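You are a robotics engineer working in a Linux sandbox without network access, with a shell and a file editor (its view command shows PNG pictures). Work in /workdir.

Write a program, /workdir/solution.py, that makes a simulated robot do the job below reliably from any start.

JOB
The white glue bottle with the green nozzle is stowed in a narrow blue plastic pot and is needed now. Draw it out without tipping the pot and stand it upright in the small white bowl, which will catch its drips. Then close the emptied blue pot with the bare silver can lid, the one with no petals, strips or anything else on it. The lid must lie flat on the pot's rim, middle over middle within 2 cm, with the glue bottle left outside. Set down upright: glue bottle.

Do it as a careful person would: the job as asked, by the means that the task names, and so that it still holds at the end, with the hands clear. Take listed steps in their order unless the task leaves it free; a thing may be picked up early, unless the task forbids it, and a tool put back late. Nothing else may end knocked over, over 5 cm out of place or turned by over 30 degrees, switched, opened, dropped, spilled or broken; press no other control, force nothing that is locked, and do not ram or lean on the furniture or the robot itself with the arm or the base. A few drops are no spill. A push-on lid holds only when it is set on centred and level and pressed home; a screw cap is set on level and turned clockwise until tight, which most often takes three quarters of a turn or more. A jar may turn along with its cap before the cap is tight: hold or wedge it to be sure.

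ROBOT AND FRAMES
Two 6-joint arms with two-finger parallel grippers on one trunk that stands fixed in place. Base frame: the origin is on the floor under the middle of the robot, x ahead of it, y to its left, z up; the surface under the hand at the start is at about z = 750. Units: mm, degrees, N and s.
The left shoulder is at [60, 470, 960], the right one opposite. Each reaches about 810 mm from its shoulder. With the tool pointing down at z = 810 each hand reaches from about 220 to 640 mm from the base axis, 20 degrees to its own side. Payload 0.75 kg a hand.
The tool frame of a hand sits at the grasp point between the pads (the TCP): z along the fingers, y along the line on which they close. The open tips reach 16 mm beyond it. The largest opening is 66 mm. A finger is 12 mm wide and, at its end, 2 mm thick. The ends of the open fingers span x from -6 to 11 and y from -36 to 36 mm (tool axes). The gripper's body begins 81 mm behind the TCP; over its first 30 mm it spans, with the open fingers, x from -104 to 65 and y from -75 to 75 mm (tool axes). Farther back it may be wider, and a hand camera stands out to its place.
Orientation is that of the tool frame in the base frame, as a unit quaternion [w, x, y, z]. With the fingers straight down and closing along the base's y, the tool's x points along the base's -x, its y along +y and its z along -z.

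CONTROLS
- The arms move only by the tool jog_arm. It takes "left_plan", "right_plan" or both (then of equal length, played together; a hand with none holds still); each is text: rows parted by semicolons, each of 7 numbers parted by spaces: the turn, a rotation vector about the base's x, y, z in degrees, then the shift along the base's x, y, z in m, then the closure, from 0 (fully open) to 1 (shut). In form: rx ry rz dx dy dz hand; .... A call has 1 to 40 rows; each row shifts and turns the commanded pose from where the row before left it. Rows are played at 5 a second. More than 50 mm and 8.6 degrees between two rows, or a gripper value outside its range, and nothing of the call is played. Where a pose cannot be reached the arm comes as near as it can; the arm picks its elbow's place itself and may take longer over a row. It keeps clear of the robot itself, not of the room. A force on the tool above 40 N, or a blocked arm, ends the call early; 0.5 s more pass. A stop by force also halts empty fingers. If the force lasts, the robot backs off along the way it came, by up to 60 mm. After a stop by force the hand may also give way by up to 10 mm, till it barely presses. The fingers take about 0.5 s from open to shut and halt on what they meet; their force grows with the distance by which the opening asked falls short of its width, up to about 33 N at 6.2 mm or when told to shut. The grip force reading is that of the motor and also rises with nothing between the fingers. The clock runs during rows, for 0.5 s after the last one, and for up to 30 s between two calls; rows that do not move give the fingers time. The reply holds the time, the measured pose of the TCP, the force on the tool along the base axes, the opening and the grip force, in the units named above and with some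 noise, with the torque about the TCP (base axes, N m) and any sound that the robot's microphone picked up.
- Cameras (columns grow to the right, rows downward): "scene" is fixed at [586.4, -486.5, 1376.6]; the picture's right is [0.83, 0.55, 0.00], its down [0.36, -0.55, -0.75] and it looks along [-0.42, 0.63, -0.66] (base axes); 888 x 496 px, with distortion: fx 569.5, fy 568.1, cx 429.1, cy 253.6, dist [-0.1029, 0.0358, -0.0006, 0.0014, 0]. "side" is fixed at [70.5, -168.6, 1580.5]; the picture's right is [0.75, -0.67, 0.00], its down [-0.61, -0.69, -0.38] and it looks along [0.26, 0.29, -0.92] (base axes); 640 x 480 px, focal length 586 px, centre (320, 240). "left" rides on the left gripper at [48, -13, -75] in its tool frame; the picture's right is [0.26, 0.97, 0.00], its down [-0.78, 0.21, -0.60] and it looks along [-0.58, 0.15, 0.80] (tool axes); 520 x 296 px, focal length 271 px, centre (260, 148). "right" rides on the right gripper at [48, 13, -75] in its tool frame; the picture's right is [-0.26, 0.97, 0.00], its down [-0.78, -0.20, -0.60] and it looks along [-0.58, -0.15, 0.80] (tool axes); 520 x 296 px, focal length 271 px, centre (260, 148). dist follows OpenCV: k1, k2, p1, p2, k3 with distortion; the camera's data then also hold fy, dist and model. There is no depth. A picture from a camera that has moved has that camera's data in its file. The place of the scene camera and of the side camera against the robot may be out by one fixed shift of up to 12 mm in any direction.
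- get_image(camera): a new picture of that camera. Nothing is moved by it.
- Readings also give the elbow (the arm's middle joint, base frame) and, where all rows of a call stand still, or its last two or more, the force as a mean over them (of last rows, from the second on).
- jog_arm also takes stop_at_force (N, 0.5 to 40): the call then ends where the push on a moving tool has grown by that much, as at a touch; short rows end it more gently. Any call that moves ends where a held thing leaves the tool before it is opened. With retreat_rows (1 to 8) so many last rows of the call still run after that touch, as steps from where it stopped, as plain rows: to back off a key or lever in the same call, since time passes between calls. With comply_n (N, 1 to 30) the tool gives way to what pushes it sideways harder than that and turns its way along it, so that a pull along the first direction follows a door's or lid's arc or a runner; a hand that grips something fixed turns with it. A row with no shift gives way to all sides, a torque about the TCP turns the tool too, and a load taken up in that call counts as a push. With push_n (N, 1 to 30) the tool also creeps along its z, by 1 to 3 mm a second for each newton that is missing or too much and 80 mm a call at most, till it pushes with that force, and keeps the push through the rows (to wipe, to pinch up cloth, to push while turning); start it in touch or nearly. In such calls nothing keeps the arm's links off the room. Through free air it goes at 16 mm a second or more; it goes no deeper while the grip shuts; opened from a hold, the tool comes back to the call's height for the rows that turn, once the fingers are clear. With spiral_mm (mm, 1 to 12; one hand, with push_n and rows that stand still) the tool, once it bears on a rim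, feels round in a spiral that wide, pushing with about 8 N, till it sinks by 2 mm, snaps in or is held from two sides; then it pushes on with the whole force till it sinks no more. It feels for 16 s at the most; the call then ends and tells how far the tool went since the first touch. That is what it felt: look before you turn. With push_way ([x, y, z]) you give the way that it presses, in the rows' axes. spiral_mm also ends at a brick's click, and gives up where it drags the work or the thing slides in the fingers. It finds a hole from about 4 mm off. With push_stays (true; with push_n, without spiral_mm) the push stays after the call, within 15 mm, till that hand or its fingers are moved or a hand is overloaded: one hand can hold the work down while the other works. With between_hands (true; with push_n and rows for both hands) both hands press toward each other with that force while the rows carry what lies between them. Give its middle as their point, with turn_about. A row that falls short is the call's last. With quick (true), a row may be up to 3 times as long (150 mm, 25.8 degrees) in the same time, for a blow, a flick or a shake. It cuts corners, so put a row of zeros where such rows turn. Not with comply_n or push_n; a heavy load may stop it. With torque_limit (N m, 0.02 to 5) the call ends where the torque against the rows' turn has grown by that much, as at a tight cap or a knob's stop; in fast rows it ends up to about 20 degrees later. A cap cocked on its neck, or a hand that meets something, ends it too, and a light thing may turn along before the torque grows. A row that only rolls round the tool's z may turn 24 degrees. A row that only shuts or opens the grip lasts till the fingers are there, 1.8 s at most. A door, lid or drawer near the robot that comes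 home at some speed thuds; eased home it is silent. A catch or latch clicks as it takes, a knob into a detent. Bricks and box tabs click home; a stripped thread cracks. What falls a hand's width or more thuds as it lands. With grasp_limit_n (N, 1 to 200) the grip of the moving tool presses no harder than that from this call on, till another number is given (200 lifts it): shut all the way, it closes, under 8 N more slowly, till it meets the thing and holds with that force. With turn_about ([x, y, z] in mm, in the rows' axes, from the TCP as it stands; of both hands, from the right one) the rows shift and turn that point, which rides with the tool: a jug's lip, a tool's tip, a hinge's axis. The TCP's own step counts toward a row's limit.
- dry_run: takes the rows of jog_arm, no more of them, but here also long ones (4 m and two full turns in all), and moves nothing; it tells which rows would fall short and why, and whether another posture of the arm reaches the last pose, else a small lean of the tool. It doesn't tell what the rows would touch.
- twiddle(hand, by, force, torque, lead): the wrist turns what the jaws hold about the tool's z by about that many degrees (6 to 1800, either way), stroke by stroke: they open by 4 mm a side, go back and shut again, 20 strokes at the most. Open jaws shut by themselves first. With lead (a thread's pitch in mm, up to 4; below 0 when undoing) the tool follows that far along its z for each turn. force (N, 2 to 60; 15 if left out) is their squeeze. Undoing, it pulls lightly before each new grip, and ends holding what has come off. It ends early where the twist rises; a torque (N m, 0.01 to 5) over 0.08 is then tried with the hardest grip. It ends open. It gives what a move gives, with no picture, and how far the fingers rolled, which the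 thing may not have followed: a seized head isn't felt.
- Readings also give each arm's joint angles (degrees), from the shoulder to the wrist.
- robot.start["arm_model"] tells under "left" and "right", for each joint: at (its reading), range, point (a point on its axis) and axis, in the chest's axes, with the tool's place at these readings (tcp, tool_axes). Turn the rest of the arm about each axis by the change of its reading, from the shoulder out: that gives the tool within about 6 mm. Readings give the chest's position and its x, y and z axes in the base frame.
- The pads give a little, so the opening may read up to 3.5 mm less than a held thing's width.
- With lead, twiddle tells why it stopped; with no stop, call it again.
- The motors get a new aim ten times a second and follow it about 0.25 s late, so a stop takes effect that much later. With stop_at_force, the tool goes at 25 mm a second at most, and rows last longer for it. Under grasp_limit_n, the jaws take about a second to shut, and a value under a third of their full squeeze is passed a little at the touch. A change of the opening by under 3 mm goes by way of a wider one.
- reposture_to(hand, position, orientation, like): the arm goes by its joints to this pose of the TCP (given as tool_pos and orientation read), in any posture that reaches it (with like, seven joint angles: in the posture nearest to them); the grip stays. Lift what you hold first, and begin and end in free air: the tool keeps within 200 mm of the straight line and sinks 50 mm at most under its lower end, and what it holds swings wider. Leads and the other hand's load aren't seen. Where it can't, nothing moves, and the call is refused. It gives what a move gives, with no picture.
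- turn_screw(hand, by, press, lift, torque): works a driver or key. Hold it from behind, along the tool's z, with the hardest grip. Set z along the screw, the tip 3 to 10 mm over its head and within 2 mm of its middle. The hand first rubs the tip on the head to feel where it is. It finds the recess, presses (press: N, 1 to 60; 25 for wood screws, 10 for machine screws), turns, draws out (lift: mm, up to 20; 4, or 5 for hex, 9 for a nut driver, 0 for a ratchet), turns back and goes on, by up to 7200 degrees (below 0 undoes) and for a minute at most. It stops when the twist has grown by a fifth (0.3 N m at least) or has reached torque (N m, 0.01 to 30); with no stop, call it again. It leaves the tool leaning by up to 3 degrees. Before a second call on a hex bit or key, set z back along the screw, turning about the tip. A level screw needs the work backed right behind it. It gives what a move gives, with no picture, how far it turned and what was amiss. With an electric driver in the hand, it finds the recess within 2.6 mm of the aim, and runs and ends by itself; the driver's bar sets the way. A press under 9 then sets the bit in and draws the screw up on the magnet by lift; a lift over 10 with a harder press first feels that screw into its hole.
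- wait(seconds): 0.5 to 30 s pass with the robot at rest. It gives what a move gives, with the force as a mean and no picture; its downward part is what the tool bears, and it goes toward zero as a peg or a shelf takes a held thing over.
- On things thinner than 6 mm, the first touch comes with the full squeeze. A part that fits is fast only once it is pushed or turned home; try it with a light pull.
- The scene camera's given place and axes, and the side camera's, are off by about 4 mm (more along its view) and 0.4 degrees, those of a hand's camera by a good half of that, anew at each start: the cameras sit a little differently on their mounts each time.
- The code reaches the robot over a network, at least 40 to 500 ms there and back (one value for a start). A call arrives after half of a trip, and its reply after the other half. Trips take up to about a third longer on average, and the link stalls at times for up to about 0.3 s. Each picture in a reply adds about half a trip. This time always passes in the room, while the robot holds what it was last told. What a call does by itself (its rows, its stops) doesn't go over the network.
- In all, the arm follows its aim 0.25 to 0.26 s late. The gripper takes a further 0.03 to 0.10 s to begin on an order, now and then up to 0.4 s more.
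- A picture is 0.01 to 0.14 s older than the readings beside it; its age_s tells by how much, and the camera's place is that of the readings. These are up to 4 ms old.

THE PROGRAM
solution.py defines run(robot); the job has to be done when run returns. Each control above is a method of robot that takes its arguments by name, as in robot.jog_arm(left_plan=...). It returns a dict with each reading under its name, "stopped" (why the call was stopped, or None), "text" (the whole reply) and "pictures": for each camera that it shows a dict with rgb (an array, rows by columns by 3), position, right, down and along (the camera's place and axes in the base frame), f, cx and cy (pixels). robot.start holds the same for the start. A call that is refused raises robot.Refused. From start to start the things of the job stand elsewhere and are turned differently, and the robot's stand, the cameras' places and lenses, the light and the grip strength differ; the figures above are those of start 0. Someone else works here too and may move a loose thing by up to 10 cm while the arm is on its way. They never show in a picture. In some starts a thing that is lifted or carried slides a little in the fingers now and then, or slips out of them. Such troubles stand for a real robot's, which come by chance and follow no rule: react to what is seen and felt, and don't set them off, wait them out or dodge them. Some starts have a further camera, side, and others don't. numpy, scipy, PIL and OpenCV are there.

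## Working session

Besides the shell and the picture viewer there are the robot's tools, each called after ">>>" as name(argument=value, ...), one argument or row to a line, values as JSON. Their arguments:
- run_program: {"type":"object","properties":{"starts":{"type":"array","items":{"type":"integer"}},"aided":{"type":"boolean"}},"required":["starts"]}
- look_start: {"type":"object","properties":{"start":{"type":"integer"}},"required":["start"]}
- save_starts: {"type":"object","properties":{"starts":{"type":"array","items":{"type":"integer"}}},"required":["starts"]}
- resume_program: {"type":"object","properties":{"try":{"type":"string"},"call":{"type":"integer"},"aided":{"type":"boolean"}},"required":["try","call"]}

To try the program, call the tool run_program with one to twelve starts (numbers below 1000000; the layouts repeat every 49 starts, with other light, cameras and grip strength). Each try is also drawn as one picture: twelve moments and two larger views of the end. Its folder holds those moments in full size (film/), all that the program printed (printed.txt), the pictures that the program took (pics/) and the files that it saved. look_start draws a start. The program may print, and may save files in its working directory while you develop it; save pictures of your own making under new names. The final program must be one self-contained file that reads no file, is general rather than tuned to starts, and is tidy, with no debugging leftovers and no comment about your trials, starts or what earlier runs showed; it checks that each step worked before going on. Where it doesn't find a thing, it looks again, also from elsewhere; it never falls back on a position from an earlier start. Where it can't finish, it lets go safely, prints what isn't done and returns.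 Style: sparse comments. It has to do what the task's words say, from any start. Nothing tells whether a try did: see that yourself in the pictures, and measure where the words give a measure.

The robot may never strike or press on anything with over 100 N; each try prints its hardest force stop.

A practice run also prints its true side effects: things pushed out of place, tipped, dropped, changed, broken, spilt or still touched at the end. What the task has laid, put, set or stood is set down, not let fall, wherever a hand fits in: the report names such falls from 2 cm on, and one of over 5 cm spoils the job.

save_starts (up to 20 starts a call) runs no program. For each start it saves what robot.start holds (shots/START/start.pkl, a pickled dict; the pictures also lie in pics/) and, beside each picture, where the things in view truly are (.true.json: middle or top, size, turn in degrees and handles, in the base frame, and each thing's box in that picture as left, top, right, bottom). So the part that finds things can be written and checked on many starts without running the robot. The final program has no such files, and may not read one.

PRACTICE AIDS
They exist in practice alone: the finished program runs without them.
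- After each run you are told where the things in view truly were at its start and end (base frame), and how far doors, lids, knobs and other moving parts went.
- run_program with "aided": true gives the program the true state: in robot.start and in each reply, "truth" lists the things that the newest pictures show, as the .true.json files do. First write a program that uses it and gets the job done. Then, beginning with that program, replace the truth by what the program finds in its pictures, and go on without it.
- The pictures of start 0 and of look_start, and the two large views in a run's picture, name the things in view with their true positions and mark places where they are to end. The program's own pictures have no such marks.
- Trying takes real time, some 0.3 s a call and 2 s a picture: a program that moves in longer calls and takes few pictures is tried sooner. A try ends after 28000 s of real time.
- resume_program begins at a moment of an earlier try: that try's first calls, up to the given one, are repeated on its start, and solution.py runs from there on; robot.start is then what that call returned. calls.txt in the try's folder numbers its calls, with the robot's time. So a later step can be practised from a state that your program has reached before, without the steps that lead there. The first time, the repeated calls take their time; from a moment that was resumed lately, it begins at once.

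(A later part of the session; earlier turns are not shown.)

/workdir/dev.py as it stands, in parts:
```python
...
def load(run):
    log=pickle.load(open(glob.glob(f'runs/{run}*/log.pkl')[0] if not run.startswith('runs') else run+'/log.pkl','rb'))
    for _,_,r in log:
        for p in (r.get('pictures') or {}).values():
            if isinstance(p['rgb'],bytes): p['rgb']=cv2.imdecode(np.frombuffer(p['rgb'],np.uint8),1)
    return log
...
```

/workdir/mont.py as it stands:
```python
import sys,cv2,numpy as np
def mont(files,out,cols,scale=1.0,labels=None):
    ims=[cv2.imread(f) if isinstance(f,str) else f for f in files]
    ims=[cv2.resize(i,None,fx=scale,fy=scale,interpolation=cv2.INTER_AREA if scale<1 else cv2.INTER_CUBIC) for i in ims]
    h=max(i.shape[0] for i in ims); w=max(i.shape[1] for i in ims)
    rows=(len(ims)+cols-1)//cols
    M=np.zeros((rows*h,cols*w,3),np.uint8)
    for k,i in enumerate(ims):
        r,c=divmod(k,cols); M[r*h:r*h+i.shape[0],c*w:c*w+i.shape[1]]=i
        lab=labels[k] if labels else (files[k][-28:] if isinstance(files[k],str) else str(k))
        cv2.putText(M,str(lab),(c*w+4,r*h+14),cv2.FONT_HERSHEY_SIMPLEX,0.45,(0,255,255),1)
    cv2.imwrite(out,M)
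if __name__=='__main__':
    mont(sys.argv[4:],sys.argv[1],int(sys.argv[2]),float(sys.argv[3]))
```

>>> run_program(
  starts=[0,1,2,3,4,5,8,9,10,14],
  aided=true,
)

```text
start 0: the program ran to its end; ended at 166 s after 99 calls; force stops 0; side effects: none; picture: runs/012_start0/film.png
truly, at the start (base frame, mm): glue bottle middle [470.0, 40.0, 812.0], turned -90.0 degrees; bead bowl top [362.0, 156.0, 757.0], turned 138.0 degrees; bare can lid middle [380.0, -160.0, 836.0], turned -90.0 degrees; plastic pot middle [470.0, 40.0, 796.0], turned -90.0 degrees; bead jar middle [380.0, -160.0, 792.0], turned -90.0 degrees; glue nozzle middle [470.0, 40.0, 883.0], turned to 180.0 degrees (shut 0.0, open 180.0); glue bottle collar middle [470.0, 40.0, 865.0], turned -90.0 degrees; bowl middle [362.0, 156.0, 769.0], turned 138.0 degrees; paper sheet middle [583.0, -99.0, 750.0]; hot glue stick middle [531.0, 388.0, 884.0], slid to 0.0 (shut 0.0, open 44.0); paper sheet middle [570.0, -270.0, 751.0]; paper rose middle [601.0, 120.0, 802.0], turned -90.0 degrees; glue gun switch middle [570.0, 395.0, 907.0], slid to 0.0 (shut 0.0, open 12.0); can lid with two petals middle [660.0, -169.0, 791.0], turned -90.0 degrees; paper rose middle [666.0, -4.0, 801.0], turned -90.0 degrees; paper scrap middle [624.0, 150.0, 790.0]
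truly, at the end (base frame, mm): glue bottle middle [364.0, 156.0, 815.0], turned -88.0 degrees; bead bowl top [362.0, 156.0, 757.0], turned 138.0 degrees; bare can lid middle [465.0, 41.0, 843.0], turned -58.0 degrees; plastic pot middle [470.0, 40.0, 796.0], turned -89.0 degrees; glue nozzle middle [364.0, 156.0, 886.0], turned to 180.0 degrees (shut 0.0, open 180.0); glue bottle collar middle [364.0, 156.0, 868.0], turned -88.0 degrees; bowl middle [362.0, 156.0, 769.0], turned 138.0 degrees; paper sheet middle [583.0, -99.0, 750.0]; paper rose middle [666.0, -4.0, 801.0], turned -90.0 degrees; bead jar middle [380.0, -160.0, 792.0], turned -90.0 degrees; paper rose middle [601.0, 120.0, 802.0], turned -90.0 degrees; pencil middle [697.0, -40.0, 793.0], turned 68.0 degrees; tassel stand middle [672.0, 117.0, 838.0], turned -90.0 degrees; can lid with two petals middle [660.0, -169.0, 791.0], turned -90.0 degrees; paper petal middle [694.0, -144.0, 801.0]; paper scrap middle [642.0, 125.0, 790.0]
truly, parts that move: glue nozzle turns from 0 (shut) to 180 (open) degrees: 180 at the start, 180 to 180 on the way, 180 at the end; hot glue stick slides from 0 (shut) to 44 (open) mm: 0 at the start, 0 to 0 on the way, 0 at the end; glue gun switch slides from 0 (shut) to 12 (open) mm: 0 at the start, 0 to 0 on the way, 0 at the end; glue gun trigger slides from 0 (shut) to 10 (open) mm: -0 at the start, -0 to -0 on the way, -0 at the end

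start 1: the program ran to its end; ended at 323 s after 181 calls; force stops 0; side effects: none; picture: runs/012_start1/film.png
truly, at the start (base frame, mm): glue bottle middle [520.0, 40.0, 812.0], turned -90.0 degrees; bead bowl top [268.0, 27.0, 757.0], turned -87.0 degrees; bare can lid middle [430.0, -160.0, 836.0], turned -90.0 degrees; plastic pot middle [520.0, 40.0, 796.0], turned -90.0 degrees; bowl middle [268.0, 27.0, 769.0], turned -87.0 degrees; glue nozzle middle [520.0, 40.0, 883.0], turned to 180.0 degrees (shut 0.0, open 180.0); bead jar middle [430.0, -160.0, 792.0], turned -90.0 degrees; glue bottle collar middle [520.0, 40.0, 865.0], turned -90.0 degrees
truly, at the end (base frame, mm): glue bottle middle [266.0, 9.0, 815.0], turned -106.0 degrees; bead bowl top [266.0, 13.0, 757.0], turned -83.0 degrees; bare can lid middle [430.0, -160.0, 836.0], turned -90.0 degrees; plastic pot middle [520.0, 40.0, 796.0], turned -90.0 degrees; glue nozzle middle [266.0, 9.0, 886.0], turned to 180.0 degrees (shut 0.0, open 180.0); glue bottle collar middle [266.0, 9.0, 868.0], turned -106.0 degrees; bowl middle [266.0, 13.0, 769.0], turned -83.0 degrees; bead jar middle [430.0, -160.0, 792.0], turned -90.0 degrees; paper rose middle [651.0, 120.0, 802.0], turned -90.0 degrees; hot glue stick middle [581.0, 388.0, 884.0], slid to 0.0 (shut 0.0, open 44.0); paper scrap middle [674.0, 150.0, 790.0]; glue gun switch middle [621.0, 395.0, 907.0], slid to 0.0 (shut 0.0, open 12.0); paper scrap middle [692.0, 125.0, 790.0]; paper sheet middle [620.0, -270.0, 751.0]; tassel stand middle [722.0, 117.0, 838.0], turned -90.0 degrees
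truly, parts that move: glue nozzle turns from 0 (shut) to 180 (open) degrees: 180 at the start, 180 to 180 on the way, 180 at the end; hot glue stick slides from 0 (shut) to 44 (open) mm: 0 at the start, 0 to 0 on the way, 0 at the end; glue gun switch slides from 0 (shut) to 12 (open) mm: 0 at the start, 0 to 0 on the way, 0 at the end
Not done: it found no way there; nothing moved

start 2: the program ran to its end; ended at 350 s after 168 calls; force stops 0; side effects: none; picture: runs/012_start2/film.png
truly, at the start (base frame, mm): glue bottle middle [470.0, -10.0, 812.0], turned -90.0 degrees; bead bowl top [247.0, 5.0, 757.0], turned -54.0 degrees; bare can lid middle [380.0, -210.0, 836.0], turned -90.0 degrees; plastic pot middle [470.0, -10.0, 796.0], turned -90.0 degrees; glue nozzle middle [470.0, -10.0, 883.0], turned to 180.0 degrees (shut 0.0, open 180.0); glue bottle collar middle [470.0, -10.0, 865.0], turned -90.0 degrees; bead jar middle [380.0, -210.0, 792.0], turned -90.0 degrees; bowl middle [247.0, 5.0, 769.0], turned -54.0 degrees; paper rose middle [601.0, 70.0, 802.0], turned -90.0 degrees; hot glue stick middle [531.0, 338.0, 884.0], slid to 0.0 (shut 0.0, open 44.0); paper scrap middle [624.0, 100.0, 790.0]; glue gun switch middle [570.0, 345.0, 907.0], slid to 0.0 (shut 0.0, open 12.0); paper scrap middle [642.0, 75.0, 790.0]; tassel stand middle [672.0, 67.0, 838.0], turned -90.0 degrees; paper sheet middle [583.0, -149.0, 750.0]; paper rose middle [666.0, -54.0, 801.0], turned -90.0 degrees
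truly, at the end (base frame, mm): glue bottle middle [249.0, 2.0, 815.0], turned -107.0 degrees; bead bowl top [247.0, 5.0, 757.0], turned -54.0 degrees; bare can lid middle [483.0, -139.0, 751.0], turned 52.0 degrees; plastic pot middle [471.0, -7.0, 796.0], turned -87.0 degrees; bead jar middle [380.0, -210.0, 792.0], turned -90.0 degrees; hot glue stick middle [531.0, 338.0, 884.0], slid to 0.0 (shut 0.0, open 44.0); glue gun switch middle [570.0, 345.0, 907.0], slid to 0.0 (shut 0.0, open 12.0); paper sheet middle [570.0, -320.0, 751.0]; glue gun middle [621.0, 354.0, 838.0], turned 10.0 degrees; glue gun trigger middle [616.0, 353.0, 849.0], slid to -0.0 (shut 0.0, open 10.0); paper sheet middle [583.0, -149.0, 750.0]; can lid with two petals middle [660.0, -219.0, 791.0], turned -90.0 degrees; paper rose middle [601.0, 70.0, 802.0], turned -90.0 degrees; ruler middle [685.0, -304.0, 791.0], turned -121.0 degrees; paper scrap middle [624.0, 100.0, 790.0]; paper petal middle [694.0, -194.0, 801.0]
truly, parts that move: glue nozzle turns from 0 (shut) to 180 (open) degrees: 180 at the start, 180 to 180 on the way, 180 at the end; hot glue stick slides from 0 (shut) to 44 (open) mm: 0 at the start, 0 to 0 on the way, 0 at the end; glue gun switch slides from 0 (shut) to 12 (open) mm: 0 at the start, 0 to 0 on the way, 0 at the end; glue gun trigger slides from 0 (shut) to 10 (open) mm: -0 at the start, -0 to -0 on the way, -0 at the end
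Not done: the bare can lid can't be found

start 3: the program ran to its end; ended at 392 s after 216 calls; force stops 0; side effects: paper pot tipped; glue bottle tipped; paper pot was pushed out of place; glue bottle was dropped, not set down; picture: runs/012_start3/film.png
truly, at the start (base frame, mm): glue bottle middle [520.0, -10.0, 812.0], turned -90.0 degrees; bead bowl top [313.0, 139.0, 757.0], turned 110.0 degrees; bare can lid middle [430.0, -210.0, 836.0], turned -90.0 degrees; plastic pot middle [520.0, -10.0, 796.0], turned -90.0 degrees; bowl middle [313.0, 139.0, 769.0], turned 110.0 degrees; glue nozzle middle [520.0, -10.0, 883.0], turned to 180.0 degrees (shut 0.0, open 180.0); bead jar middle [430.0, -210.0, 792.0], turned -90.0 degrees; glue bottle collar middle [520.0, -10.0, 865.0], turned -90.0 degrees; hot glue stick middle [581.0, 338.0, 884.0], slid to 0.0 (shut 0.0, open 44.0); glue gun switch middle [620.0, 345.0, 907.0], slid to 0.0 (shut 0.0, open 12.0); paper rose middle [651.0, 70.0, 802.0], turned -90.0 degrees; glue gun middle [671.0, 354.0, 838.0], turned 10.0 degrees; paper scrap middle [674.0, 100.0, 790.0]; paper scrap middle [692.0, 75.0, 790.0]; battery pack middle [650.0, 350.0, 761.0], turned 10.0 degrees; tassel stand middle [722.0, 67.0, 838.0], turned -90.0 degrees
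truly, at the end (base frame, mm): glue bottle middle [591.0, 159.0, 764.0], turned -22.0 degrees; bead bowl top [313.0, 139.0, 757.0], turned 110.0 degrees; bare can lid middle [430.0, -210.0, 836.0], turned -90.0 degrees; plastic pot middle [534.0, 33.0, 782.0], turned -3.0 degrees; glue gun middle [671.0, 354.0, 838.0], turned 10.0 degrees; glue bottle collar middle [610.0, 208.0, 764.0], turned -22.0 degrees; glue nozzle middle [617.0, 225.0, 764.0], turned to 180.0 degrees (shut 0.0, open 180.0); glue gun trigger middle [666.0, 353.0, 849.0], slid to -0.0 (shut 0.0, open 10.0); paper rose middle [651.0, 70.0, 802.0], turned -90.0 degrees; paper scrap middle [674.0, 100.0, 790.0]; paper scrap middle [692.0, 75.0, 790.0]; tassel stand middle [722.0, 67.0, 838.0], turned -90.0 degrees; wiping cloth middle [699.0, 153.0, 751.0]; battery pack middle [650.0, 350.0, 761.0], turned 10.0 degrees; paper scrap middle [768.0, 106.0, 790.0]; bowl middle [313.0, 139.0, 769.0], turned 110.0 degrees
truly, parts that move: glue nozzle turns from 0 (shut) to 180 (open) degrees: 180 at the start, 180 to 180 on the way, 180 at the end; hot glue stick slides from 0 (shut) to 44 (open) mm: 0 at the start, 0 to 0 on the way, 0 at the end; glue gun switch slides from 0 (shut) to 12 (open) mm: 0 at the start, 0 to 0 on the way, 0 at the end; glue gun trigger slides from 0 (shut) to 10 (open) mm: -0 at the start, -0 to -0 on the way, -0 at the end
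Not done: the glue bottle can't be found

start 4: the program ran to its end; ended at 339 s after 214 calls; force stops 0; side effects: paper pot tipped; glue bottle tipped; paper pot was pushed out of place; glue bottle was dropped, not set down; picture: runs/012_start4/film.png
truly, at the start (base frame, mm): glue bottle middle [520.0, 90.0, 812.0], turned -90.0 degrees; bead bowl top [303.0, 103.0, 757.0], turned 98.0 degrees; bare can lid middle [430.0, -110.0, 836.0], turned -90.0 degrees; plastic pot middle [520.0, 90.0, 796.0], turned -90.0 degrees; glue nozzle middle [520.0, 90.0, 883.0], turned to 180.0 degrees (shut 0.0, open 180.0); glue bottle collar middle [520.0, 90.0, 865.0], turned -90.0 degrees; bowl middle [303.0, 103.0, 769.0], turned 98.0 degrees; bead jar middle [430.0, -110.0, 792.0], turned -90.0 degrees; hot glue stick middle [581.0, 438.0, 884.0], slid to 0.0 (shut 0.0, open 44.0); paper rose middle [651.0, 170.0, 802.0], turned -90.0 degrees; paper scrap middle [674.0, 200.0, 790.0]; paper scrap middle [692.0, 175.0, 790.0]; tassel stand middle [722.0, 167.0, 838.0], turned -90.0 degrees; glue gun middle [671.0, 454.0, 838.0], turned 10.0 degrees; wiping cloth middle [699.0, 253.0, 751.0]; glue gun trigger middle [666.0, 453.0, 849.0], slid to -0.0 (shut 0.0, open 10.0)
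truly, at the end (base frame, mm): glue bottle middle [556.0, 84.0, 776.0], turned -7.0 degrees; bead bowl top [303.0, 103.0, 757.0], turned 98.0 degrees; bare can lid middle [430.0, -110.0, 836.0], turned -90.0 degrees; plastic pot middle [550.0, 48.0, 781.0], turned -7.0 degrees; hot glue stick middle [581.0, 438.0, 884.0], slid to 0.0 (shut 0.0, open 44.0); glue nozzle middle [564.0, 155.0, 778.0], turned to 180.0 degrees (shut 0.0, open 180.0); glue bottle collar middle [562.0, 137.0, 777.0], turned -7.0 degrees; paper rose middle [651.0, 170.0, 802.0], turned -90.0 degrees; paper scrap middle [674.0, 200.0, 790.0]; glue gun middle [671.0, 454.0, 838.0], turned 10.0 degrees; paper scrap middle [692.0, 175.0, 790.0]; tassel stand middle [722.0, 167.0, 838.0], turned -90.0 degrees; wiping cloth middle [699.0, 253.0, 751.0]; battery pack middle [650.0, 450.0, 761.0], turned 10.0 degrees; bowl middle [303.0, 103.0, 769.0], turned 98.0 degrees; paper rose middle [716.0, 46.0, 801.0], turned -90.0 degrees
truly, parts that move: glue nozzle turns from 0 (shut) to 180 (open) degrees: 180 at the start, 180 to 180 on the way, 180 at the end; hot glue stick slides from 0 (shut) to 44 (open) mm: 0 at the start, 0 to 0 on the way, 0 at the end; glue gun trigger slides from 0 (shut) to 10 (open) mm: -0 at the start, -0 to -0 on the way, -0 at the end
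Not done: the glue bottle can't be found

start 5: the program ran to its end; ended at 208 s after 111 calls; force stops 0; side effects: none; picture: runs/012_start5/film.png
truly, at the start (base frame, mm): glue bottle middle [470.0, 40.0, 812.0], turned -90.0 degrees; bead bowl top [385.0, 208.0, 757.0], turned 171.0 degrees; bare can lid middle [380.0, -160.0, 836.0], turned -90.0 degrees; plastic pot middle [470.0, 40.0, 796.0], turned -90.0 degrees; glue nozzle middle [470.0, 40.0, 883.0], turned to 180.0 degrees (shut 0.0, open 180.0); glue bottle collar middle [470.0, 40.0, 865.0], turned -90.0 degrees; bowl middle [385.0, 208.0, 769.0], turned 171.0 degrees; bead jar middle [380.0, -160.0, 792.0], turned -90.0 degrees; hot glue stick middle [531.0, 388.0, 884.0], slid to 0.0 (shut 0.0, open 44.0); paper rose middle [601.0, 120.0, 802.0], turned -90.0 degrees; glue gun switch middle [571.0, 395.0, 907.0], slid to 0.0 (shut 0.0, open 12.0); paper scrap middle [624.0, 150.0, 790.0]; paper scrap middle [642.0, 125.0, 790.0]; tassel stand middle [672.0, 117.0, 838.0], turned -90.0 degrees; glue gun middle [621.0, 404.0, 838.0], turned 10.0 degrees; paper sheet middle [583.0, -99.0, 750.0]
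truly, at the end (base frame, mm): glue bottle middle [390.0, 207.0, 815.0], turned -79.0 degrees; bead bowl top [385.0, 208.0, 757.0], turned 170.0 degrees; bare can lid middle [474.0, 34.0, 843.0], turned -65.0 degrees; plastic pot middle [471.0, 40.0, 796.0], turned -90.0 degrees; glue nozzle middle [390.0, 207.0, 886.0], turned to 180.0 degrees (shut 0.0, open 180.0); glue bottle collar middle [390.0, 207.0, 868.0], turned -79.0 degrees; bead jar middle [380.0, -160.0, 792.0], turned -90.0 degrees; paper sheet middle [583.0, -99.0, 750.0]; bowl middle [385.0, 208.0, 769.0], turned 170.0 degrees; paper rose middle [666.0, -4.0, 801.0], turned -90.0 degrees; paper rose middle [601.0, 120.0, 802.0], turned -90.0 degrees; pencil middle [697.0, -40.0, 793.0], turned 68.0 degrees; can lid with two petals middle [659.0, -169.0, 791.0], turned -90.0 degrees; paper petal middle [694.0, -144.0, 801.0]; tassel stand middle [672.0, 117.0, 838.0], turned -90.0 degrees; paper scrap middle [642.0, 125.0, 790.0]
truly, parts that move: glue nozzle turns from 0 (shut) to 180 (open) degrees: 180 at the start, 180 to 180 on the way, 180 at the end; hot glue stick slides from 0 (shut) to 44 (open) mm: 0 at the start, 0 to 0 on the way, 0 at the end; glue gun switch slides from 0 (shut) to 12 (open) mm: 0 at the start, 0 to 0 on the way, 0 at the end; glue gun trigger slides from 0 (shut) to 10 (open) mm: -0 at the start, -0 to -0 on the way, -0 at the end

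start 8: the program ran to its end; ended at 509 s after 287 calls; force stops 0; side effects: none; picture: runs/012_start8/film.png
truly, at the start (base frame, mm): glue bottle middle [520.0, 40.0, 812.0], turned -90.0 degrees; bead bowl top [385.0, 114.0, 757.0], turned -94.0 degrees; bare can lid middle [430.0, -160.0, 836.0], turned -90.0 degrees; plastic pot middle [520.0, 40.0, 796.0], turned -90.0 degrees; glue nozzle middle [520.0, 40.0, 883.0], turned to 180.0 degrees (shut 0.0, open 180.0); bowl middle [385.0, 114.0, 769.0], turned -94.0 degrees; glue bottle collar middle [520.0, 40.0, 865.0], turned -90.0 degrees; bead jar middle [430.0, -160.0, 792.0], turned -90.0 degrees
truly, at the end (base frame, mm): glue bottle middle [382.0, 105.0, 815.0], turned -91.0 degrees; bead bowl top [384.0, 105.0, 757.0], turned -92.0 degrees; bare can lid middle [519.0, 34.0, 843.0], turned -86.0 degrees; plastic pot middle [520.0, 41.0, 796.0], turned -90.0 degrees; glue nozzle middle [382.0, 105.0, 886.0], turned to 180.0 degrees (shut 0.0, open 180.0); glue bottle collar middle [382.0, 105.0, 868.0], turned -91.0 degrees; bowl middle [384.0, 105.0, 769.0], turned -92.0 degrees; bead jar middle [430.0, -160.0, 792.0], turned -90.0 degrees; paper sheet middle [633.0, -99.0, 750.0]; paper rose middle [716.0, -4.0, 801.0], turned -90.0 degrees; paper rose middle [651.0, 120.0, 802.0], turned -90.0 degrees; can lid with two petals middle [710.0, -169.0, 791.0], turned -90.0 degrees; pencil middle [747.0, -40.0, 793.0], turned 68.0 degrees; tassel stand middle [722.0, 117.0, 838.0], turned -90.0 degrees; paper petal middle [744.0, -144.0, 801.0]; paper scrap middle [692.0, 125.0, 790.0]
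truly, parts that move: glue nozzle turns from 0 (shut) to 180 (open) degrees: 180 at the start, 180 to 180 on the way, 180 at the end; hot glue stick slides from 0 (shut) to 44 (open) mm: 0 at the start, 0 to 0 on the way, 0 at the end; glue gun switch slides from 0 (shut) to 12 (open) mm: 0 at the start, 0 to 0 on the way, 0 at the end; glue gun trigger slides from 0 (shut) to 10 (open) mm: -0 at the start, -0 to -0 on the way, -0 at the end

start 9: the program ran to its end; ended at 173 s after 101 calls; force stops 0; side effects: none; picture: runs/012_start9/film.png
truly, at the start (base frame, mm): glue bottle middle [470.0, -10.0, 812.0], turned -90.0 degrees; bead bowl top [373.0, -48.0, 757.0], turned 84.0 degrees; bare can lid middle [380.0, -210.0, 836.0], turned -90.0 degrees; plastic pot middle [470.0, -10.0, 796.0], turned -90.0 degrees; glue nozzle middle [470.0, -10.0, 883.0], turned to 180.0 degrees (shut 0.0, open 180.0); glue bottle collar middle [470.0, -10.0, 865.0], turned -90.0 degrees; bead jar middle [380.0, -210.0, 792.0], turned -90.0 degrees; bowl middle [373.0, -48.0, 769.0], turned 84.0 degrees; paper sheet middle [570.0, -320.0, 751.0]; hot glue stick middle [531.0, 338.0, 884.0], slid to 0.0 (shut 0.0, open 44.0); paper rose middle [601.0, 70.0, 802.0], turned -90.0 degrees; paper sheet middle [583.0, -149.0, 750.0]; can lid with two petals middle [659.0, -219.0, 791.0], turned -90.0 degrees; paper scrap middle [624.0, 100.0, 790.0]; ruler middle [685.0, -304.0, 791.0], turned -121.0 degrees; paper petal middle [694.0, -194.0, 801.0]
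truly, at the end (base frame, mm): glue bottle middle [378.0, -53.0, 815.0], turned -95.0 degrees; bead bowl top [374.0, -50.0, 757.0], turned 84.0 degrees; bare can lid middle [465.0, -8.0, 843.0], turned -56.0 degrees; plastic pot middle [471.0, -10.0, 796.0], turned -91.0 degrees; glue nozzle middle [378.0, -53.0, 886.0], turned to 180.0 degrees (shut 0.0, open 180.0); glue bottle collar middle [378.0, -53.0, 868.0], turned -95.0 degrees; bowl middle [374.0, -50.0, 769.0], turned 84.0 degrees; paper sheet middle [583.0, -149.0, 750.0]; bead jar middle [380.0, -210.0, 792.0], turned -90.0 degrees; paper rose middle [666.0, -54.0, 801.0], turned -90.0 degrees; paper rose middle [601.0, 70.0, 802.0], turned -90.0 degrees; pencil middle [697.0, -90.0, 793.0], turned 68.0 degrees; can lid with two petals middle [659.0, -219.0, 791.0], turned -90.0 degrees; tassel stand middle [672.0, 67.0, 838.0], turned -90.0 degrees; paper petal middle [694.0, -194.0, 801.0]; paper scrap middle [642.0, 75.0, 790.0]
truly, parts that move: glue nozzle turns from 0 (shut) to 180 (open) degrees: 180 at the start, 180 to 180 on the way, 180 at the end; hot glue stick slides from 0 (shut) to 44 (open) mm: 0 at the start, 0 to 0 on the way, 0 at the end; glue gun trigger slides from 0 (shut) to 10 (open) mm: -0 at the start, -0 to -0 on the way, -0 at the end

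start 10: the program ran to its end; ended at 142 s after 83 calls; force stops 0; side effects: clean lid is still touched; picture: runs/012_start10/film.png
truly, at the start (base frame, mm): glue bottle middle [520.0, -10.0, 812.0], turned -90.0 degrees; bead bowl top [318.0, -13.0, 757.0], turned 10.0 degrees; bare can lid middle [430.0, -210.0, 836.0], turned -90.0 degrees; plastic pot middle [520.0, -10.0, 796.0], turned -90.0 degrees; glue nozzle middle [520.0, -10.0, 883.0], turned to 180.0 degrees (shut 0.0, open 180.0); glue bottle collar middle [520.0, -10.0, 865.0], turned -90.0 degrees; bead jar middle [430.0, -210.0, 792.0], turned -90.0 degrees; bowl middle [318.0, -13.0, 769.0], turned 10.0 degrees; paper rose middle [651.0, 70.0, 802.0], turned -90.0 degrees; hot glue stick middle [581.0, 338.0, 884.0], slid to 0.0 (shut 0.0, open 44.0); paper scrap middle [674.0, 100.0, 790.0]; glue gun switch middle [620.0, 345.0, 907.0], slid to 0.0 (shut 0.0, open 12.0); paper sheet middle [633.0, -149.0, 750.0]; paper scrap middle [692.0, 75.0, 790.0]; tassel stand middle [722.0, 67.0, 838.0], turned -90.0 degrees; paper sheet middle [620.0, -320.0, 751.0]
truly, at the end (base frame, mm): glue bottle middle [316.0, -16.0, 815.0], turned -106.0 degrees; bead bowl top [318.0, -13.0, 757.0], turned 10.0 degrees; bare can lid middle [428.0, -210.0, 838.0], turned -90.0 degrees; plastic pot middle [520.0, -10.0, 796.0], turned -90.0 degrees; bead jar middle [430.0, -210.0, 792.0], turned -90.0 degrees; hot glue stick middle [581.0, 338.0, 884.0], slid to 0.0 (shut 0.0, open 44.0); glue gun switch middle [620.0, 345.0, 907.0], slid to 0.0 (shut 0.0, open 12.0); glue gun middle [671.0, 354.0, 838.0], turned 10.0 degrees; glue gun trigger middle [666.0, 353.0, 849.0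], slid to -0.0 (shut 0.0, open 10.0); battery pack middle [650.0, 350.0, 761.0], turned 10.0 degrees; paper sheet middle [620.0, -320.0, 751.0]; paper sheet middle [633.0, -149.0, 750.0]; glue bottle collar middle [316.0, -16.0, 868.0], turned -106.0 degrees; glue nozzle middle [316.0, -16.0, 886.0], turned to 180.0 degrees (shut 0.0, open 180.0); sponge middle [525.0, 550.0, 766.0]; bowl middle [318.0, -13.0, 769.0], turned 10.0 degrees
truly, parts that move: glue nozzle turns from 0 (shut) to 180 (open) degrees: 180 at the start, 180 to 180 on the way, 180 at the end; hot glue stick slides from 0 (shut) to 44 (open) mm: 0 at the start, 0 to 0 on the way, 0 at the end; glue gun switch slides from 0 (shut) to 12 (open) mm: 0 at the start, 0 to 0 on the way, 0 at the end; glue gun trigger slides from 0 (shut) to 10 (open) mm: -0 at the start, -0 to -0 on the way, -0 at the end; stapler arm turns from 0 (shut) to 9 (open) degrees: -0 at the start, -0 to -0 on the way, -0 at the end
Not done: the pot is out of the right hand's reach

start 14: the program ran to its end; ended at 157 s after 94 calls; force stops 6, the hardest at 40 N; side effects: glue bottle is still touched; glue bottle/cap is still touched; picture: runs/012_start14/film.png
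truly, at the start (base frame, mm): glue bottle middle [470.0, 40.0, 812.0], turned -90.0 degrees; bead bowl top [333.0, 222.0, 757.0], turned -50.0 degrees; bare can lid middle [380.0, -160.0, 836.0], turned -90.0 degrees; plastic pot middle [470.0, 40.0, 796.0], turned -90.0 degrees; bead jar middle [380.0, -160.0, 792.0], turned -90.0 degrees; glue nozzle middle [470.0, 40.0, 883.0], turned to 180.0 degrees (shut 0.0, open 180.0); glue bottle collar middle [470.0, 40.0, 865.0], turned -90.0 degrees; bowl middle [333.0, 222.0, 769.0], turned -50.0 degrees; hot glue stick middle [531.0, 388.0, 884.0], slid to 0.0 (shut 0.0, open 44.0); glue gun switch middle [571.0, 395.0, 907.0], slid to 0.0 (shut 0.0, open 12.0); glue gun middle [621.0, 404.0, 838.0], turned 10.0 degrees; paper rose middle [601.0, 120.0, 802.0], turned -90.0 degrees; paper sheet middle [583.0, -99.0, 750.0]; paper scrap middle [624.0, 150.0, 790.0]; paper scrap middle [642.0, 125.0, 790.0]; tassel stand middle [672.0, 117.0, 838.0], turned -90.0 degrees
truly, at the end (base frame, mm): glue bottle middle [380.0, -156.0, 895.0], turned -98.0 degrees; bead bowl top [333.0, 222.0, 757.0], turned -50.0 degrees; bare can lid middle [376.0, -158.0, 836.0], turned -89.0 degrees; plastic pot middle [470.0, 42.0, 796.0], turned -89.0 degrees; glue bottle collar middle [395.0, -159.0, 946.0], turned -98.0 degrees; glue nozzle middle [401.0, -161.0, 963.0], turned to 180.0 degrees (shut 0.0, open 180.0); bead jar middle [380.0, -160.0, 793.0], turned -90.0 degrees; paper sheet middle [583.0, -99.0, 750.0]; paper sheet middle [570.0, -270.0, 751.0]; can lid with two petals middle [659.0, -169.0, 791.0], turned -90.0 degrees; paper petal middle [694.0, -144.0, 801.0]; paper rose middle [666.0, -4.0, 801.0], turned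 -90.0 degrees; paper petal middle [703.0, -166.0, 802.0]; ruler middle [685.0, -254.0, 791.0], turned -121.0 degrees; pencil middle [697.0, -40.0, 793.0], turned 68.0 degrees; paper rose middle [601.0, 120.0, 802.0], turned -90.0 degrees
truly, parts that move: glue nozzle turns from 0 (shut) to 180 (open) degrees: 180 at the start, 180 to 180 on the way, 180 at the end; hot glue stick slides from 0 (shut) to 44 (open) mm: 0 at the start, 0 to 0 on the way, 0 at the end; glue gun switch slides from 0 (shut) to 12 (open) mm: 0 at the start, 0 to 0 on the way, 0 at the end
Not done: the left hand can't get where it should
```

```bash
cd /workdir; python rep.py 012
```

```text
  0 grip dcol(-1,-2,1) t1 lift t1 foot(2,0) END bot(2,0,46)t0 lid(-5,1,47)t0 | lbottle.58 lbowl.58 rlid.50 lpot.69 llid.61
  1 grip dcol(0,0,0) t0 lift t0 foot(-3,-1) grip dcol(1,1,0) t0 lift t1 foot(-2,-2) grip dcol(-1,0,0) t0 lift t1 foot(-1,-3) grip dcol(0,0,0) t0 lift t0 foot(1,-5) END bot(0,-4,46)t0 lid(-90,-200,40)t0 bowl:14mm,4deg,t0 | lbottle.62 lbowl.47
  2 grip dcol(2,1,1) t1 lift t1 foot(1,-4) [106 guess bare can lid [242. -12. 836.] 0.79] [108 guess bare can lid [ 518. -192.  836.] 0.68] [114 guess bare can lid [238. -16. 836.] 0.78] [116 guess bare can lid [ 518. -192.  836.] 0.69] [122 guess bare can lid [ 522. -192.  836.] 0.66] [124 guess bare can lid [234. -16. 836.] 0.63] [130 guess bare can lid [234. -16. 836.] 0.79] [132 guess bare can lid [ 518. -192.  836.] 0.70] [134 TROUBLE the bare can lid can't be found] [140 guess bare can lid [242. -12. 836.] 0.77] [142 guess bare can lid [ 518. -192.  836.] 0.67] [148 guess bare can lid [238. -16. 836.] 0.79] [150 guess bare can lid [ 518. -192.  836.] 0.70] [156 guess bare can lid [ 522. -192.  836.] 0.64] [158 guess bare can lid [234.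 -16. 836.] 0.62] [164 guess bare can lid [234. -16. 836.] 0.79] [166 guess bare can lid [ 518. -192.  836.] 0.69] [168 TROUBLE the bare can lid can't be found] END bot(2,-3,46)t0 lid(12,-132,-45)t180 | lbottle.54 lbowl.56 rlid.11 lpot.71 llid.38
  3 grip dcol(0,0,0) t0 [23 SOUND 23 ['heard: thud']] [23 STOP 23 stopped in row 32 (left hand): the held t] [23 TROUBLE the left hand was stopped on its way] [32 guess glue bottle [558.  92. 865.] 0.06] [39 guess glue bottle [558.  92. 865.] 0.05] [46 guess glue bottle [558.  92. 865.] 0.06] [52 guess glue bottle [558.  96. 865.] 0.07] [54 TROUBLE the glue bottle can't be found] [61 guess glue bottle [558.  92. 865.] 0.06] [67 guess glue bottle [558.  92. 865.] 0.05] [73 guess glue bottle [558.  92. 865.] 0.06] [79 guess glue bottle [558.  96. 865.] 0.07] [81 TROUBLE the glue bottle can't be found] [88 guess glue bottle [558.  92. 865.] 0.06] [94 guess glue bottle [558.  92. 865.] 0.05] [100 guess glue bottle [558.  92. 865.] 0.07] [106 guess glue bottle [558.  96. 865.] 0.07] [108 TROUBLE the glue bottle can't be found] [115 guess glue bottle [558.  92. 865.] 0.06] [121 guess glue bottle [558.  92. 865.] 0.05] [127 guess glue bottle [558.  92. 865.] 0.06] [133 guess glue bottle [558.  96. 865.] 0.07] [135 TROUBLE the glue bottle can't be found] [142 guess glue bottle [558.  92. 865.] 0.05] [148 guess glue bottle [558.  92. 865.] 0.05] [154 guess glue bottle [558.  92. 865.] 0.06] [160 guess glue bottle [558.  96. 865.] 0.07] [162 TROUBLE the glue bottle can't be found] [169 guess glue bottle [558.  92. 865.] 0.06] [175 guess glue bottle [558.  92. 865.] 0.05] [181 guess glue bottle [558.  92. 865.] 0.07] [187 guess glue bottle [558.  96. 865.] 0.07] [189 TROUBLE the glue bottle can't be found] [196 guess glue bottle [558.  92.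 865.] 0.06] [202 guess glue bottle [558.  92. 865.] 0.05] [208 guess glue bottle [558.  92. 865.] 0.06] [214 guess glue bottle [558.  96. 865.] 0.07] [216 TROUBLE the glue bottle can't be found] END bot(278,20,-5)t90 lid(-104,-243,54)t0 pot:47mm,87deg,t90 | lbottle.00 lbowl.07
  4 grip dcol(-1,-3,0) t1 [23 STOP 23 stopped in row 28 (left hand): the held t] [23 TROUBLE the left hand was stopped on its way] [31 guess glue bottle [550. 120. 865.] 0.02] [38 guess glue bottle [550. 120. 865.] 0.02] [44 guess glue bottle [550. 120. 865.] 0.02] [50 guess glue bottle [542. 164. 865.] 0.04] [52 TROUBLE the glue bottle can't be found] [59 guess glue bottle [550. 120. 865.] 0.02] [65 guess glue bottle [550. 120. 865.] 0.02] [71 guess glue bottle [550. 120. 865.] 0.02] [77 guess glue bottle [550. 116. 865.] 0.03] [79 TROUBLE the glue bottle can't be found] [86 guess glue bottle [550. 120. 865.] 0.02] [92 guess glue bottle [550. 120. 865.] 0.02] [98 guess glue bottle [550. 120. 865.] 0.02] [104 guess glue bottle [542. 164. 865.] 0.05] [106 TROUBLE the glue bottle can't be found] [113 guess glue bottle [550. 120. 865.] 0.02] [119 guess glue bottle [550. 120. 865.] 0.02] [125 guess glue bottle [550. 120. 865.] 0.02] [131 guess glue bottle [542. 164. 865.] 0.04] [133 TROUBLE the glue bottle can't be found] [140 guess glue bottle [550. 120. 865.] 0.02] [146 guess glue bottle [550. 120. 865.] 0.02] [152 guess glue bottle [550. 120. 865.] 0.02] [158 guess glue bottle [542. 164. 865.] 0.04] [160 TROUBLE the glue bottle can't be found] [167 guess glue bottle [550. 120. 865.] 0.02] [173 guess glue bottle [550. 120. 865.] 0.02] [179 guess glue bottle [550. 120. 865.] 0.02] [185 guess glue bottle [542. 164. 865.] 0.05] [187 TROUBLE the glue bottle can't be found] [194 guess glue bottle [550. 120.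 865.] 0.02] [200 guess glue bottle [550. 120. 865.] 0.02] [206 guess glue bottle [550. 120. 865.] 0.02] [212 guess glue bottle [542. 164. 865.] 0.04] [214 TROUBLE the glue bottle can't be found] END bot(253,-19,7)t88 lid(-120,-158,55)t0 pot:54mm,83deg,t91 | lbottle.29 lbowl.13
  5 grip dcol(1,-1,0) t0 lift t1 [27 guess white bowl [386. 204. 787.] 0.88] [27 guess white bowl [ 386. -180.  787.] 0.68] [33 guess white bowl [386. 204. 787.] 2.47] [33 guess white bowl [422. 240. 787.] 0.72] foot(4,-1) [62 guess glue bottle [386. 192. 865.] 0.34] END bot(5,-1,46)t0 lid(3,-6,47)t0 | lbottle.57 lbowl.57 rlid.55 lpot.69 llid.70
  8 grip dcol(0,-1,0) t1 lift t1 foot(0,-3) grip dcol(0,0,0) t0 lift t0 foot(-2,-4) grip dcol(1,-1,0) t0 lift t1 foot(0,-5) grip dcol(-1,-1,0) t0 lift t1 foot(-2,-3) grip dcol(2,0,1) t0 lift t1 foot(-3,0) END bot(-2,0,46)t0 lid(-1,-7,47)t0 bowl:9mm,2deg,t0 | lbottle.55 lbowl.46 rlid.48 lpot.71 llid.50
  9 grip dcol(0,-1,0) t0 lift t1 foot(3,-4) END bot(4,-3,46)t0 lid(-6,2,47)t0 | lbottle.61 lbowl.59 rlid.51 lpot.67 llid.69
 10 grip dcol(-1,-1,0) t1 lift t1 foot(-1,-3) [75 TROUBLE the pot is out of the right hand's reach] [79 TROUBLE the pot is out of the right hand's reach] [83 TROUBLE the pot is out of the right hand's reach] END bot(-2,-3,46)t0 lid(-92,-200,42)t5 | lbottle.62 lbowl.52 rlid.57 lpot.43
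 14 grip dcol(2,1,0) t1 lift t2 [33 guess white bowl [310. 228. 787.] 0.83] [33 guess white bowl [ 374. -164.  787.] 0.65] [39 guess white bowl [314. 224. 787.] 1.44] [39 guess white bowl [ 378. -164.  787.] 0.58] [43 STOP 43 stopped in row 1 (left hand): the force o] [43 TROUBLE the left hand was stopped on its way] [49 STOP 49 stopped in row 8 (left hand): the force o] [49 TROUBLE the left hand was stopped on its way] [53 STOP 53 stopped in row 9 (left hand): the force o] [53 TROUBLE the left hand was stopped on its way] [54 STOP 54 stopped in row 2 (left hand): the force o] [54 TROUBLE the left hand was stopped on its way] [76 TROUBLE the left hand can't get where it should] [83 guess white bowl [310. 228. 787.] 0.83] [83 guess white bowl [ 370. -160.  787.] 0.68] [86 STOP 86 stopped in row 9 (left hand): the force o] [86 TROUBLE the left hand was stopped on its way] [88 STOP 88 stopped in row 4 (left hand): the force o] [88 TROUBLE the left hand was stopped on its way] [94 TROUBLE the left hand can't get where it should] END bot(47,-378,126)t17 lid(-94,-200,40)t0 | lbottle.61 lbowl.53
```

```bash
cd /workdir; f(){ grep -v "jar" runs/012_start$1/notes.txt | awk -F'[# ]' -v a=$2 -v b=$3 '$2>=a && $2<=b' | sed 's/  */ /g; s/\.0\b//g' | cut -c1-120; echo; }; f 2 66 100; f 3 19 24; f 4 19 24; python - <<'E'
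from dev import *
for s in (3,4):
    L=load(f'runs/012_start{s}')
    for i in (21,22,23):
        r=L[i][2];print(i,L[i][0],r['t'],r['left_tool_pos'],r['left_width'],r['left_gripper_force'],r['left_ft_force'])
L=load('runs/012_start2')
print([(i,r['right_width']) for i,(n,k,r) in enumerate(L) if 'right_width' in r and 72<i<100])
E
```

```text
#66 see right bare can lid 0.49 [ 382.1 -209.7 837.2 0. -0.1 1.1 0.1 1.8] way 35
#66 miss [-0.2 -1.2 -0.2]
#67 pinch [-0.7 -0.3 -0.7]
#69 TRUE bare can lid [381, -209, 840] tilt 5 yaw -90
#70 plan (np.float64(13.12864561637106), 110, 100)
#71 TRUE bare can lid [380, -209, 937] tilt 5 yaw -90
#72 TRUE bare can lid [426, -18, 937] tilt 3 yaw -55
#73 TRUE bare can lid [426, -17, 883] tilt 3 yaw -55
#74 TRUE bare can lid [425, -18, 877] tilt 3 yaw -55
#75 TRUE bare can lid [426, -17, 882] tilt 3 yaw -55
#76 see left bare can lid 0.79 [389.6 -25.5 870.4 -1. 1.2 -0.8 -2.1 0.5] way 0
#76 offset [-34.7 -14.2 30.6] [ 1.2 1. 57. ]
#77 TRUE bare can lid [461, -8, 895] tilt 3 yaw -55
#78 TRUE bare can lid [463, -8, 896] tilt 3 yaw -55
#79 see left bare can lid 0.62 [427.4 -16.9 886. 1.7 0.4 -0.8 -2.1 0.5] way 0
#79 offset [ 3.1 -5.6 46.2] [ 0.4 -1.7 57. ]
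#80 TRUE bare can lid [462, -7, 874] tilt 3 yaw -55
#81 see left bare can lid 0.76 [424.9 -16.2 862.3 1.4 0.2 -0.8 -2.1 0.5] way 0
#81 offset [ 0.5 -5. 22.5] [ 0.2 -1.4 57. ]
#82 TRUE bare can lid [463, -6, 861] tilt 3 yaw -55
#83 TRUE bare can lid [462, -8, 860] tilt 3 yaw -55
#84 TRUE bare can lid [464, -7, 862] tilt 3 yaw -55
#85 see left bare can lid 0.58 [426.5 -16.9 849.9 0.6 0. -0.8 -2.1 0.5] way 0
#85 offset [ 2.1 -5.7 10.1] [ 0. -0.6 57. ]
#86 TRUE bare can lid [464, -8, 858] tilt 3 yaw -55
#87 TRUE bare can lid [464, -8, 856] tilt 3 yaw -55
#88 TRUE bare can lid [464, -8, 853] tilt 3 yaw -55
#89 TRUE bare can lid [463, -8, 849] tilt 3 yaw -55
#91 TRUE bare can lid [463, -8, 846] tilt 3 yaw -55
#92 TRUE bare can lid [463, -8, 844] tilt 3 yaw -55
#95 TRUE bare can lid [465, -7, 842] tilt 2 yaw -55
#95 lid down
#96 TRUE plastic pot [472, -8, 795] tilt 1 yaw -87
#97 TRUE bare can lid [467, -7, 841] tilt 2 yaw -54
#98 TRUE bare can lid [474, -32, 843] tilt 0 yaw -51
#99 TRUE bare can lid [484, -139, 753] tilt 177 yaw 51
#100 TRUE bare can lid [483, -139, 751] tilt 180 yaw 52
#100 see left bare can lid 0.38 [406.6 -48.8 842.2 11.8 8.6 -0.8 -2.1 0.5] way 0
#100 closes None

#20 see left glue bottle 0.82 [521.7 -9.8 864.1 0.9 -0.3 -0.4 -0.4 0.1] way 22
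#20 miss [ 0.4 -0. -0.5]
#20 grip [2.5 0.2 7.4] [-61.7 -2.6 97.9] [-0.3 -0.9 57. ]
#23 TRUE glue bottle [591, 159, 764] tilt 90 yaw -22
#23 TRUE plastic pot [534, 33, 782] tilt 90 yaw -3
#23 SOUND 23 ['heard: thud']
#23 STOP 23 stopped in row 32 (left hand): the held thing left the tool; the commanded pose is now the measured one
#23 TROUBLE the left hand was stopped on its way

#20 see left glue bottle 0.71 [517.2 88.5 865.9 1.3 -0.2 -0.3 -0.3 -1.6] way 20
#20 miss [ 0. -1. 0.6]
#20 grip [ 1.8 -0.9 8.2] [-63. -4.1 98.3] [-0.2 -1.3 57. ]
#22 TRUE glue bottle [519, 88, 812] tilt 1 yaw -90
#23 TRUE glue bottle [556, 84, 776] tilt 88 yaw -7
#23 TRUE plastic pot [550, 48, 781] tilt 91 yaw -7
#23 STOP 23 stopped in row 28 (left hand): the held thing left the tool; the commanded pose is now the measured one
#23 TROUBLE the left hand was stopped on its way

21 jog_arm 47.9 [516.6, -6.8, 870.8] 40.0 0.1 [12.2, -13.4, -5.1]
22 jog_arm 49.5 [516.1, -7.2, 871.1] 26.4 22.5 [14.3, -17.0, 0.4]
23 jog_arm 56.8 [515.4, -6.3, 978.4] 0.0 18.0 [12.0, -14.1, 5.8]
21 jog_arm 43.8 [511.4, 90.0, 873.3] 40.2 0.1 [8.3, -7.9, -5.5]
22 jog_arm 45.2 [511.2, 89.2, 873.8] 26.4 29.2 [10.6, -11.5, 0.4]
23 jog_arm 51.5 [512.3, 88.5, 969.7] 0.0 23.3 [5.3, -4.4, 5.1]
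[(73, 0.4), (74, 0.4), (75, 0.4), (77, 0.4), (78, 0.4), (80, 0.4), (82, 0.4), (83, 0.4), (84, 0.4), (86, 0.4), (87, 0.4), (88, 0.4), (89, 0.4), (90, 0.4), (91, 0.4), (92, 0.4), (93, 0.4), (94, 0.4), (95, 0.4), (96, 11.8), (97, 31.5), (98, 32.7), (99, 32.7)]
```

```bash
cd /workdir; sed -n 18,24p runs/012_start3/calls.txt | cut -c1-150; cat > src/x1.py <<'E'
import numpy as np
def run(robot):
    c = 1 - 24.0 / 66
    def T(r): return [(t['name'][-6:], t['centre'], t['tilt']) for t in r.get('truth', []) if t['name'] in ('glue bottle', 'plastic pot')]
    r = robot.jog_arm(left_plan=';'.join(['0 0 0 0 0 0 %f' % c] * 4)); print(r['left_width'], r['left_gripper_force'])
    for k in range(1):
        r = robot.jog_arm(left_plan=';'.join(['0 0 0 0 0 0.0032 %f' % c] * 38)); print(r['t'], r['left_tool_pos'], r['left_width'], r['stopped'], T(r))
    if not r['stopped']:
        r = robot.jog_arm(left_plan=';'.join(['0 0 0 -0.015 0.008 0 %f' % c] * 12)); print(r['t'], r['left_tool_pos'], r['left_width'], r['stopped'], T(r))
    r = robot.wait(seconds=1); print(T(r))
E
cp src/x1.py solution.py
```

```text
18 42.4 s jog_arm
19 44.2 s jog_arm
20 44.7 s get_image
21 47.9 s jog_arm
22 49.5 s jog_arm
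23 56.8 s jog_arm
24 59.0 s jog_arm
```

>>> resume_program(
  try="012_start3",
  call=21,
  aided=true,
)

```text
start 3: the program ran to its end; ended at 62 s after 4 calls; force stops 1, the hardest at 40 N; side effects: none; picture: runs/013_start3/film.png
truly, at the start (base frame, mm): glue bottle middle [520.0, -10.0, 812.0], turned -90.0 degrees; bead bowl top [313.0, 139.0, 757.0], turned 110.0 degrees; bare can lid middle [430.0, -210.0, 836.0], turned -90.0 degrees; plastic pot middle [520.0, -10.0, 796.0], turned -90.0 degrees; bowl middle [313.0, 139.0, 769.0], turned 110.0 degrees; glue nozzle middle [520.0, -10.0, 883.0], turned to 180.0 degrees (shut 0.0, open 180.0); bead jar middle [430.0, -210.0, 792.0], turned -90.0 degrees; glue bottle collar middle [520.0, -10.0, 865.0], turned -90.0 degrees; hot glue stick middle [581.0, 338.0, 884.0], slid to 0.0 (shut 0.0, open 44.0); glue gun switch middle [620.0, 345.0, 907.0], slid to 0.0 (shut 0.0, open 12.0); paper rose middle [651.0, 70.0, 802.0], turned -90.0 degrees; glue gun middle [671.0, 354.0, 838.0], turned 10.0 degrees; paper scrap middle [674.0, 100.0, 790.0]; paper scrap middle [692.0, 75.0, 790.0]; battery pack middle [650.0, 350.0, 761.0], turned 10.0 degrees; tassel stand middle [722.0, 67.0, 838.0], turned -90.0 degrees
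truly, at the end (base frame, mm): glue bottle middle [520.0, -10.0, 812.0], turned -90.0 degrees; bead bowl top [313.0, 139.0, 757.0], turned 110.0 degrees; bare can lid middle [430.0, -210.0, 836.0], turned -90.0 degrees; plastic pot middle [520.0, -10.0, 796.0], turned -90.0 degrees; glue nozzle middle [520.0, -10.0, 883.0], turned to 180.0 degrees (shut 0.0, open 180.0); glue bottle collar middle [520.0, -10.0, 865.0], turned -90.0 degrees; bowl middle [313.0, 139.0, 769.0], turned 110.0 degrees; bead jar middle [430.0, -210.0, 792.0], turned -90.0 degrees; hot glue stick middle [581.0, 338.0, 884.0], slid to 0.0 (shut 0.0, open 44.0); paper rose middle [651.0, 70.0, 802.0], turned -90.0 degrees; glue gun switch middle [620.0, 345.0, 907.0], slid to 0.0 (shut 0.0, open 12.0); paper scrap middle [674.0, 100.0, 790.0]; paper scrap middle [692.0, 75.0, 790.0]; paper sheet middle [620.0, -320.0, 751.0]; tassel stand middle [722.0, 67.0, 838.0], turned -90.0 degrees
truly, parts that move: glue nozzle turns from 0 (shut) to 180 (open) degrees: 180 at the start, 180 to 180 on the way, 180 at the end; hot glue stick slides from 0 (shut) to 44 (open) mm: 0 at the start, 0 to 0 on the way, 0 at the end; glue gun switch slides from 0 (shut) to 12 (open) mm: 0 at the start, 0 to 0 on the way, 0 at the end
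24.0 0.2
56.3 [516.3, -15.8, 1039.2] 24.0 None [('bottle', [520.0, -10.0, 812.0], 0), ('ic pot', [520.0, -10.0, 796.0], 0)]
59.7 [338.6, 77.4, 1030.6] 24.0 None [('bottle', [520.0, -10.0, 812.0], 0), ('ic pot', [520.0, -10.0, 796.0], 0)]
[('bottle', [520.0, -10.0, 812.0], 0), ('ic pot', [520.0, -10.0, 796.0], 0)]
```

```bash
cd /workdir; ls runs/013_start3; cat runs/013_start3/calls.txt | cut -c1-200 | tail -8; head -21 runs/012_start3/calls.txt | tr '\n' ';'; python - <<'E'
from dev import *
L=load('runs/012_start3')
for i in range(15,24):
    n,k,r=L[i];print(i,n,r.get('t'),r.get('left_tool_pos'),r.get('left_ft_force'),k.get('left_plan','')[:80],len(k.get('left_plan','').split(';')))
E
```

```text
calls.txt
film
film.png
printed.txt
solution.py
18 40.7 s jog_arm
19 42.3 s jog_arm
20 42.7 s get_image
21 46.0 s jog_arm
22 47.9 s jog_arm
23 56.3 s jog_arm
24 59.7 s jog_arm
25 61.7 s wait
1 2.7 s jog_arm;2 6.4 s reposture_to;3 8.1 s jog_arm;4 8.6 s get_image;5 9.6 s get_image;6 10.5 s get_image;7 18.5 s jog_arm;8 21.3 s jog_arm;9 21.7 s get_image;10 23.1 s get_image;11 27.9 s jog_arm;12 28.4 s get_image;13 32.3 s jog_arm;14 32.7 s get_image;15 36.7 s jog_arm;16 38.4 s jog_arm;17 38.9 s get_image;18 42.4 s jog_arm;19 44.2 s jog_arm;20 44.7 s get_image;21 47.9 s jog_arm;15 jog_arm 36.7 [515.8, -5.1, 882.9] [4.8, -7.1, 6.3] 0.109858 0.038473 -0.021717 -0.000498 -0.000046 0.000073 0.000000;0.077429 0.027 7
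16 jog_arm 38.4 [515.7, -6.4, 891.0] [0.6, 1.6, -9.7] -1.122828 -0.976568 -0.057036 0.000892 -0.002677 0.017840 0.000000;-0.787323 -0. 4
17 get_image None None None  1
18 jog_arm 42.4 [515.5, -5.8, 866.1] [3.2, -4.8, 5.8] 1.418011 1.155046 0.082729 -0.000618 0.002887 -0.020668 0.000000;0.991275 0.8114 5
19 jog_arm 44.2 [516.4, -6.3, 868.7] [6.2, -7.6, -7.2] -1.235506 -1.074119 -0.089348 0.001620 -0.002879 0.017870 0.000000;-0.864995 -0. 4
20 get_image None None None  1
21 jog_arm 47.9 [516.6, -6.8, 870.8] [12.2, -13.4, -5.1] 0.000000 0.000000 0.000000 0.000000 0.000000 0.000000 0.400000;0.000000 0.000000 2
22 jog_arm 49.5 [516.1, -7.2, 871.1] [14.3, -17.0, 0.4] 0.000000 0.000000 0.000000 0.000000 0.000000 0.000000 1.000000;0.000000 0.000000 2
23 jog_arm 56.8 [515.4, -6.3, 978.4] [12.0, -14.1, 5.8] -0.205333 -0.024991 0.080671 0.000320 -0.000622 0.002990 1.000000;-0.143643 -0.0 32
```

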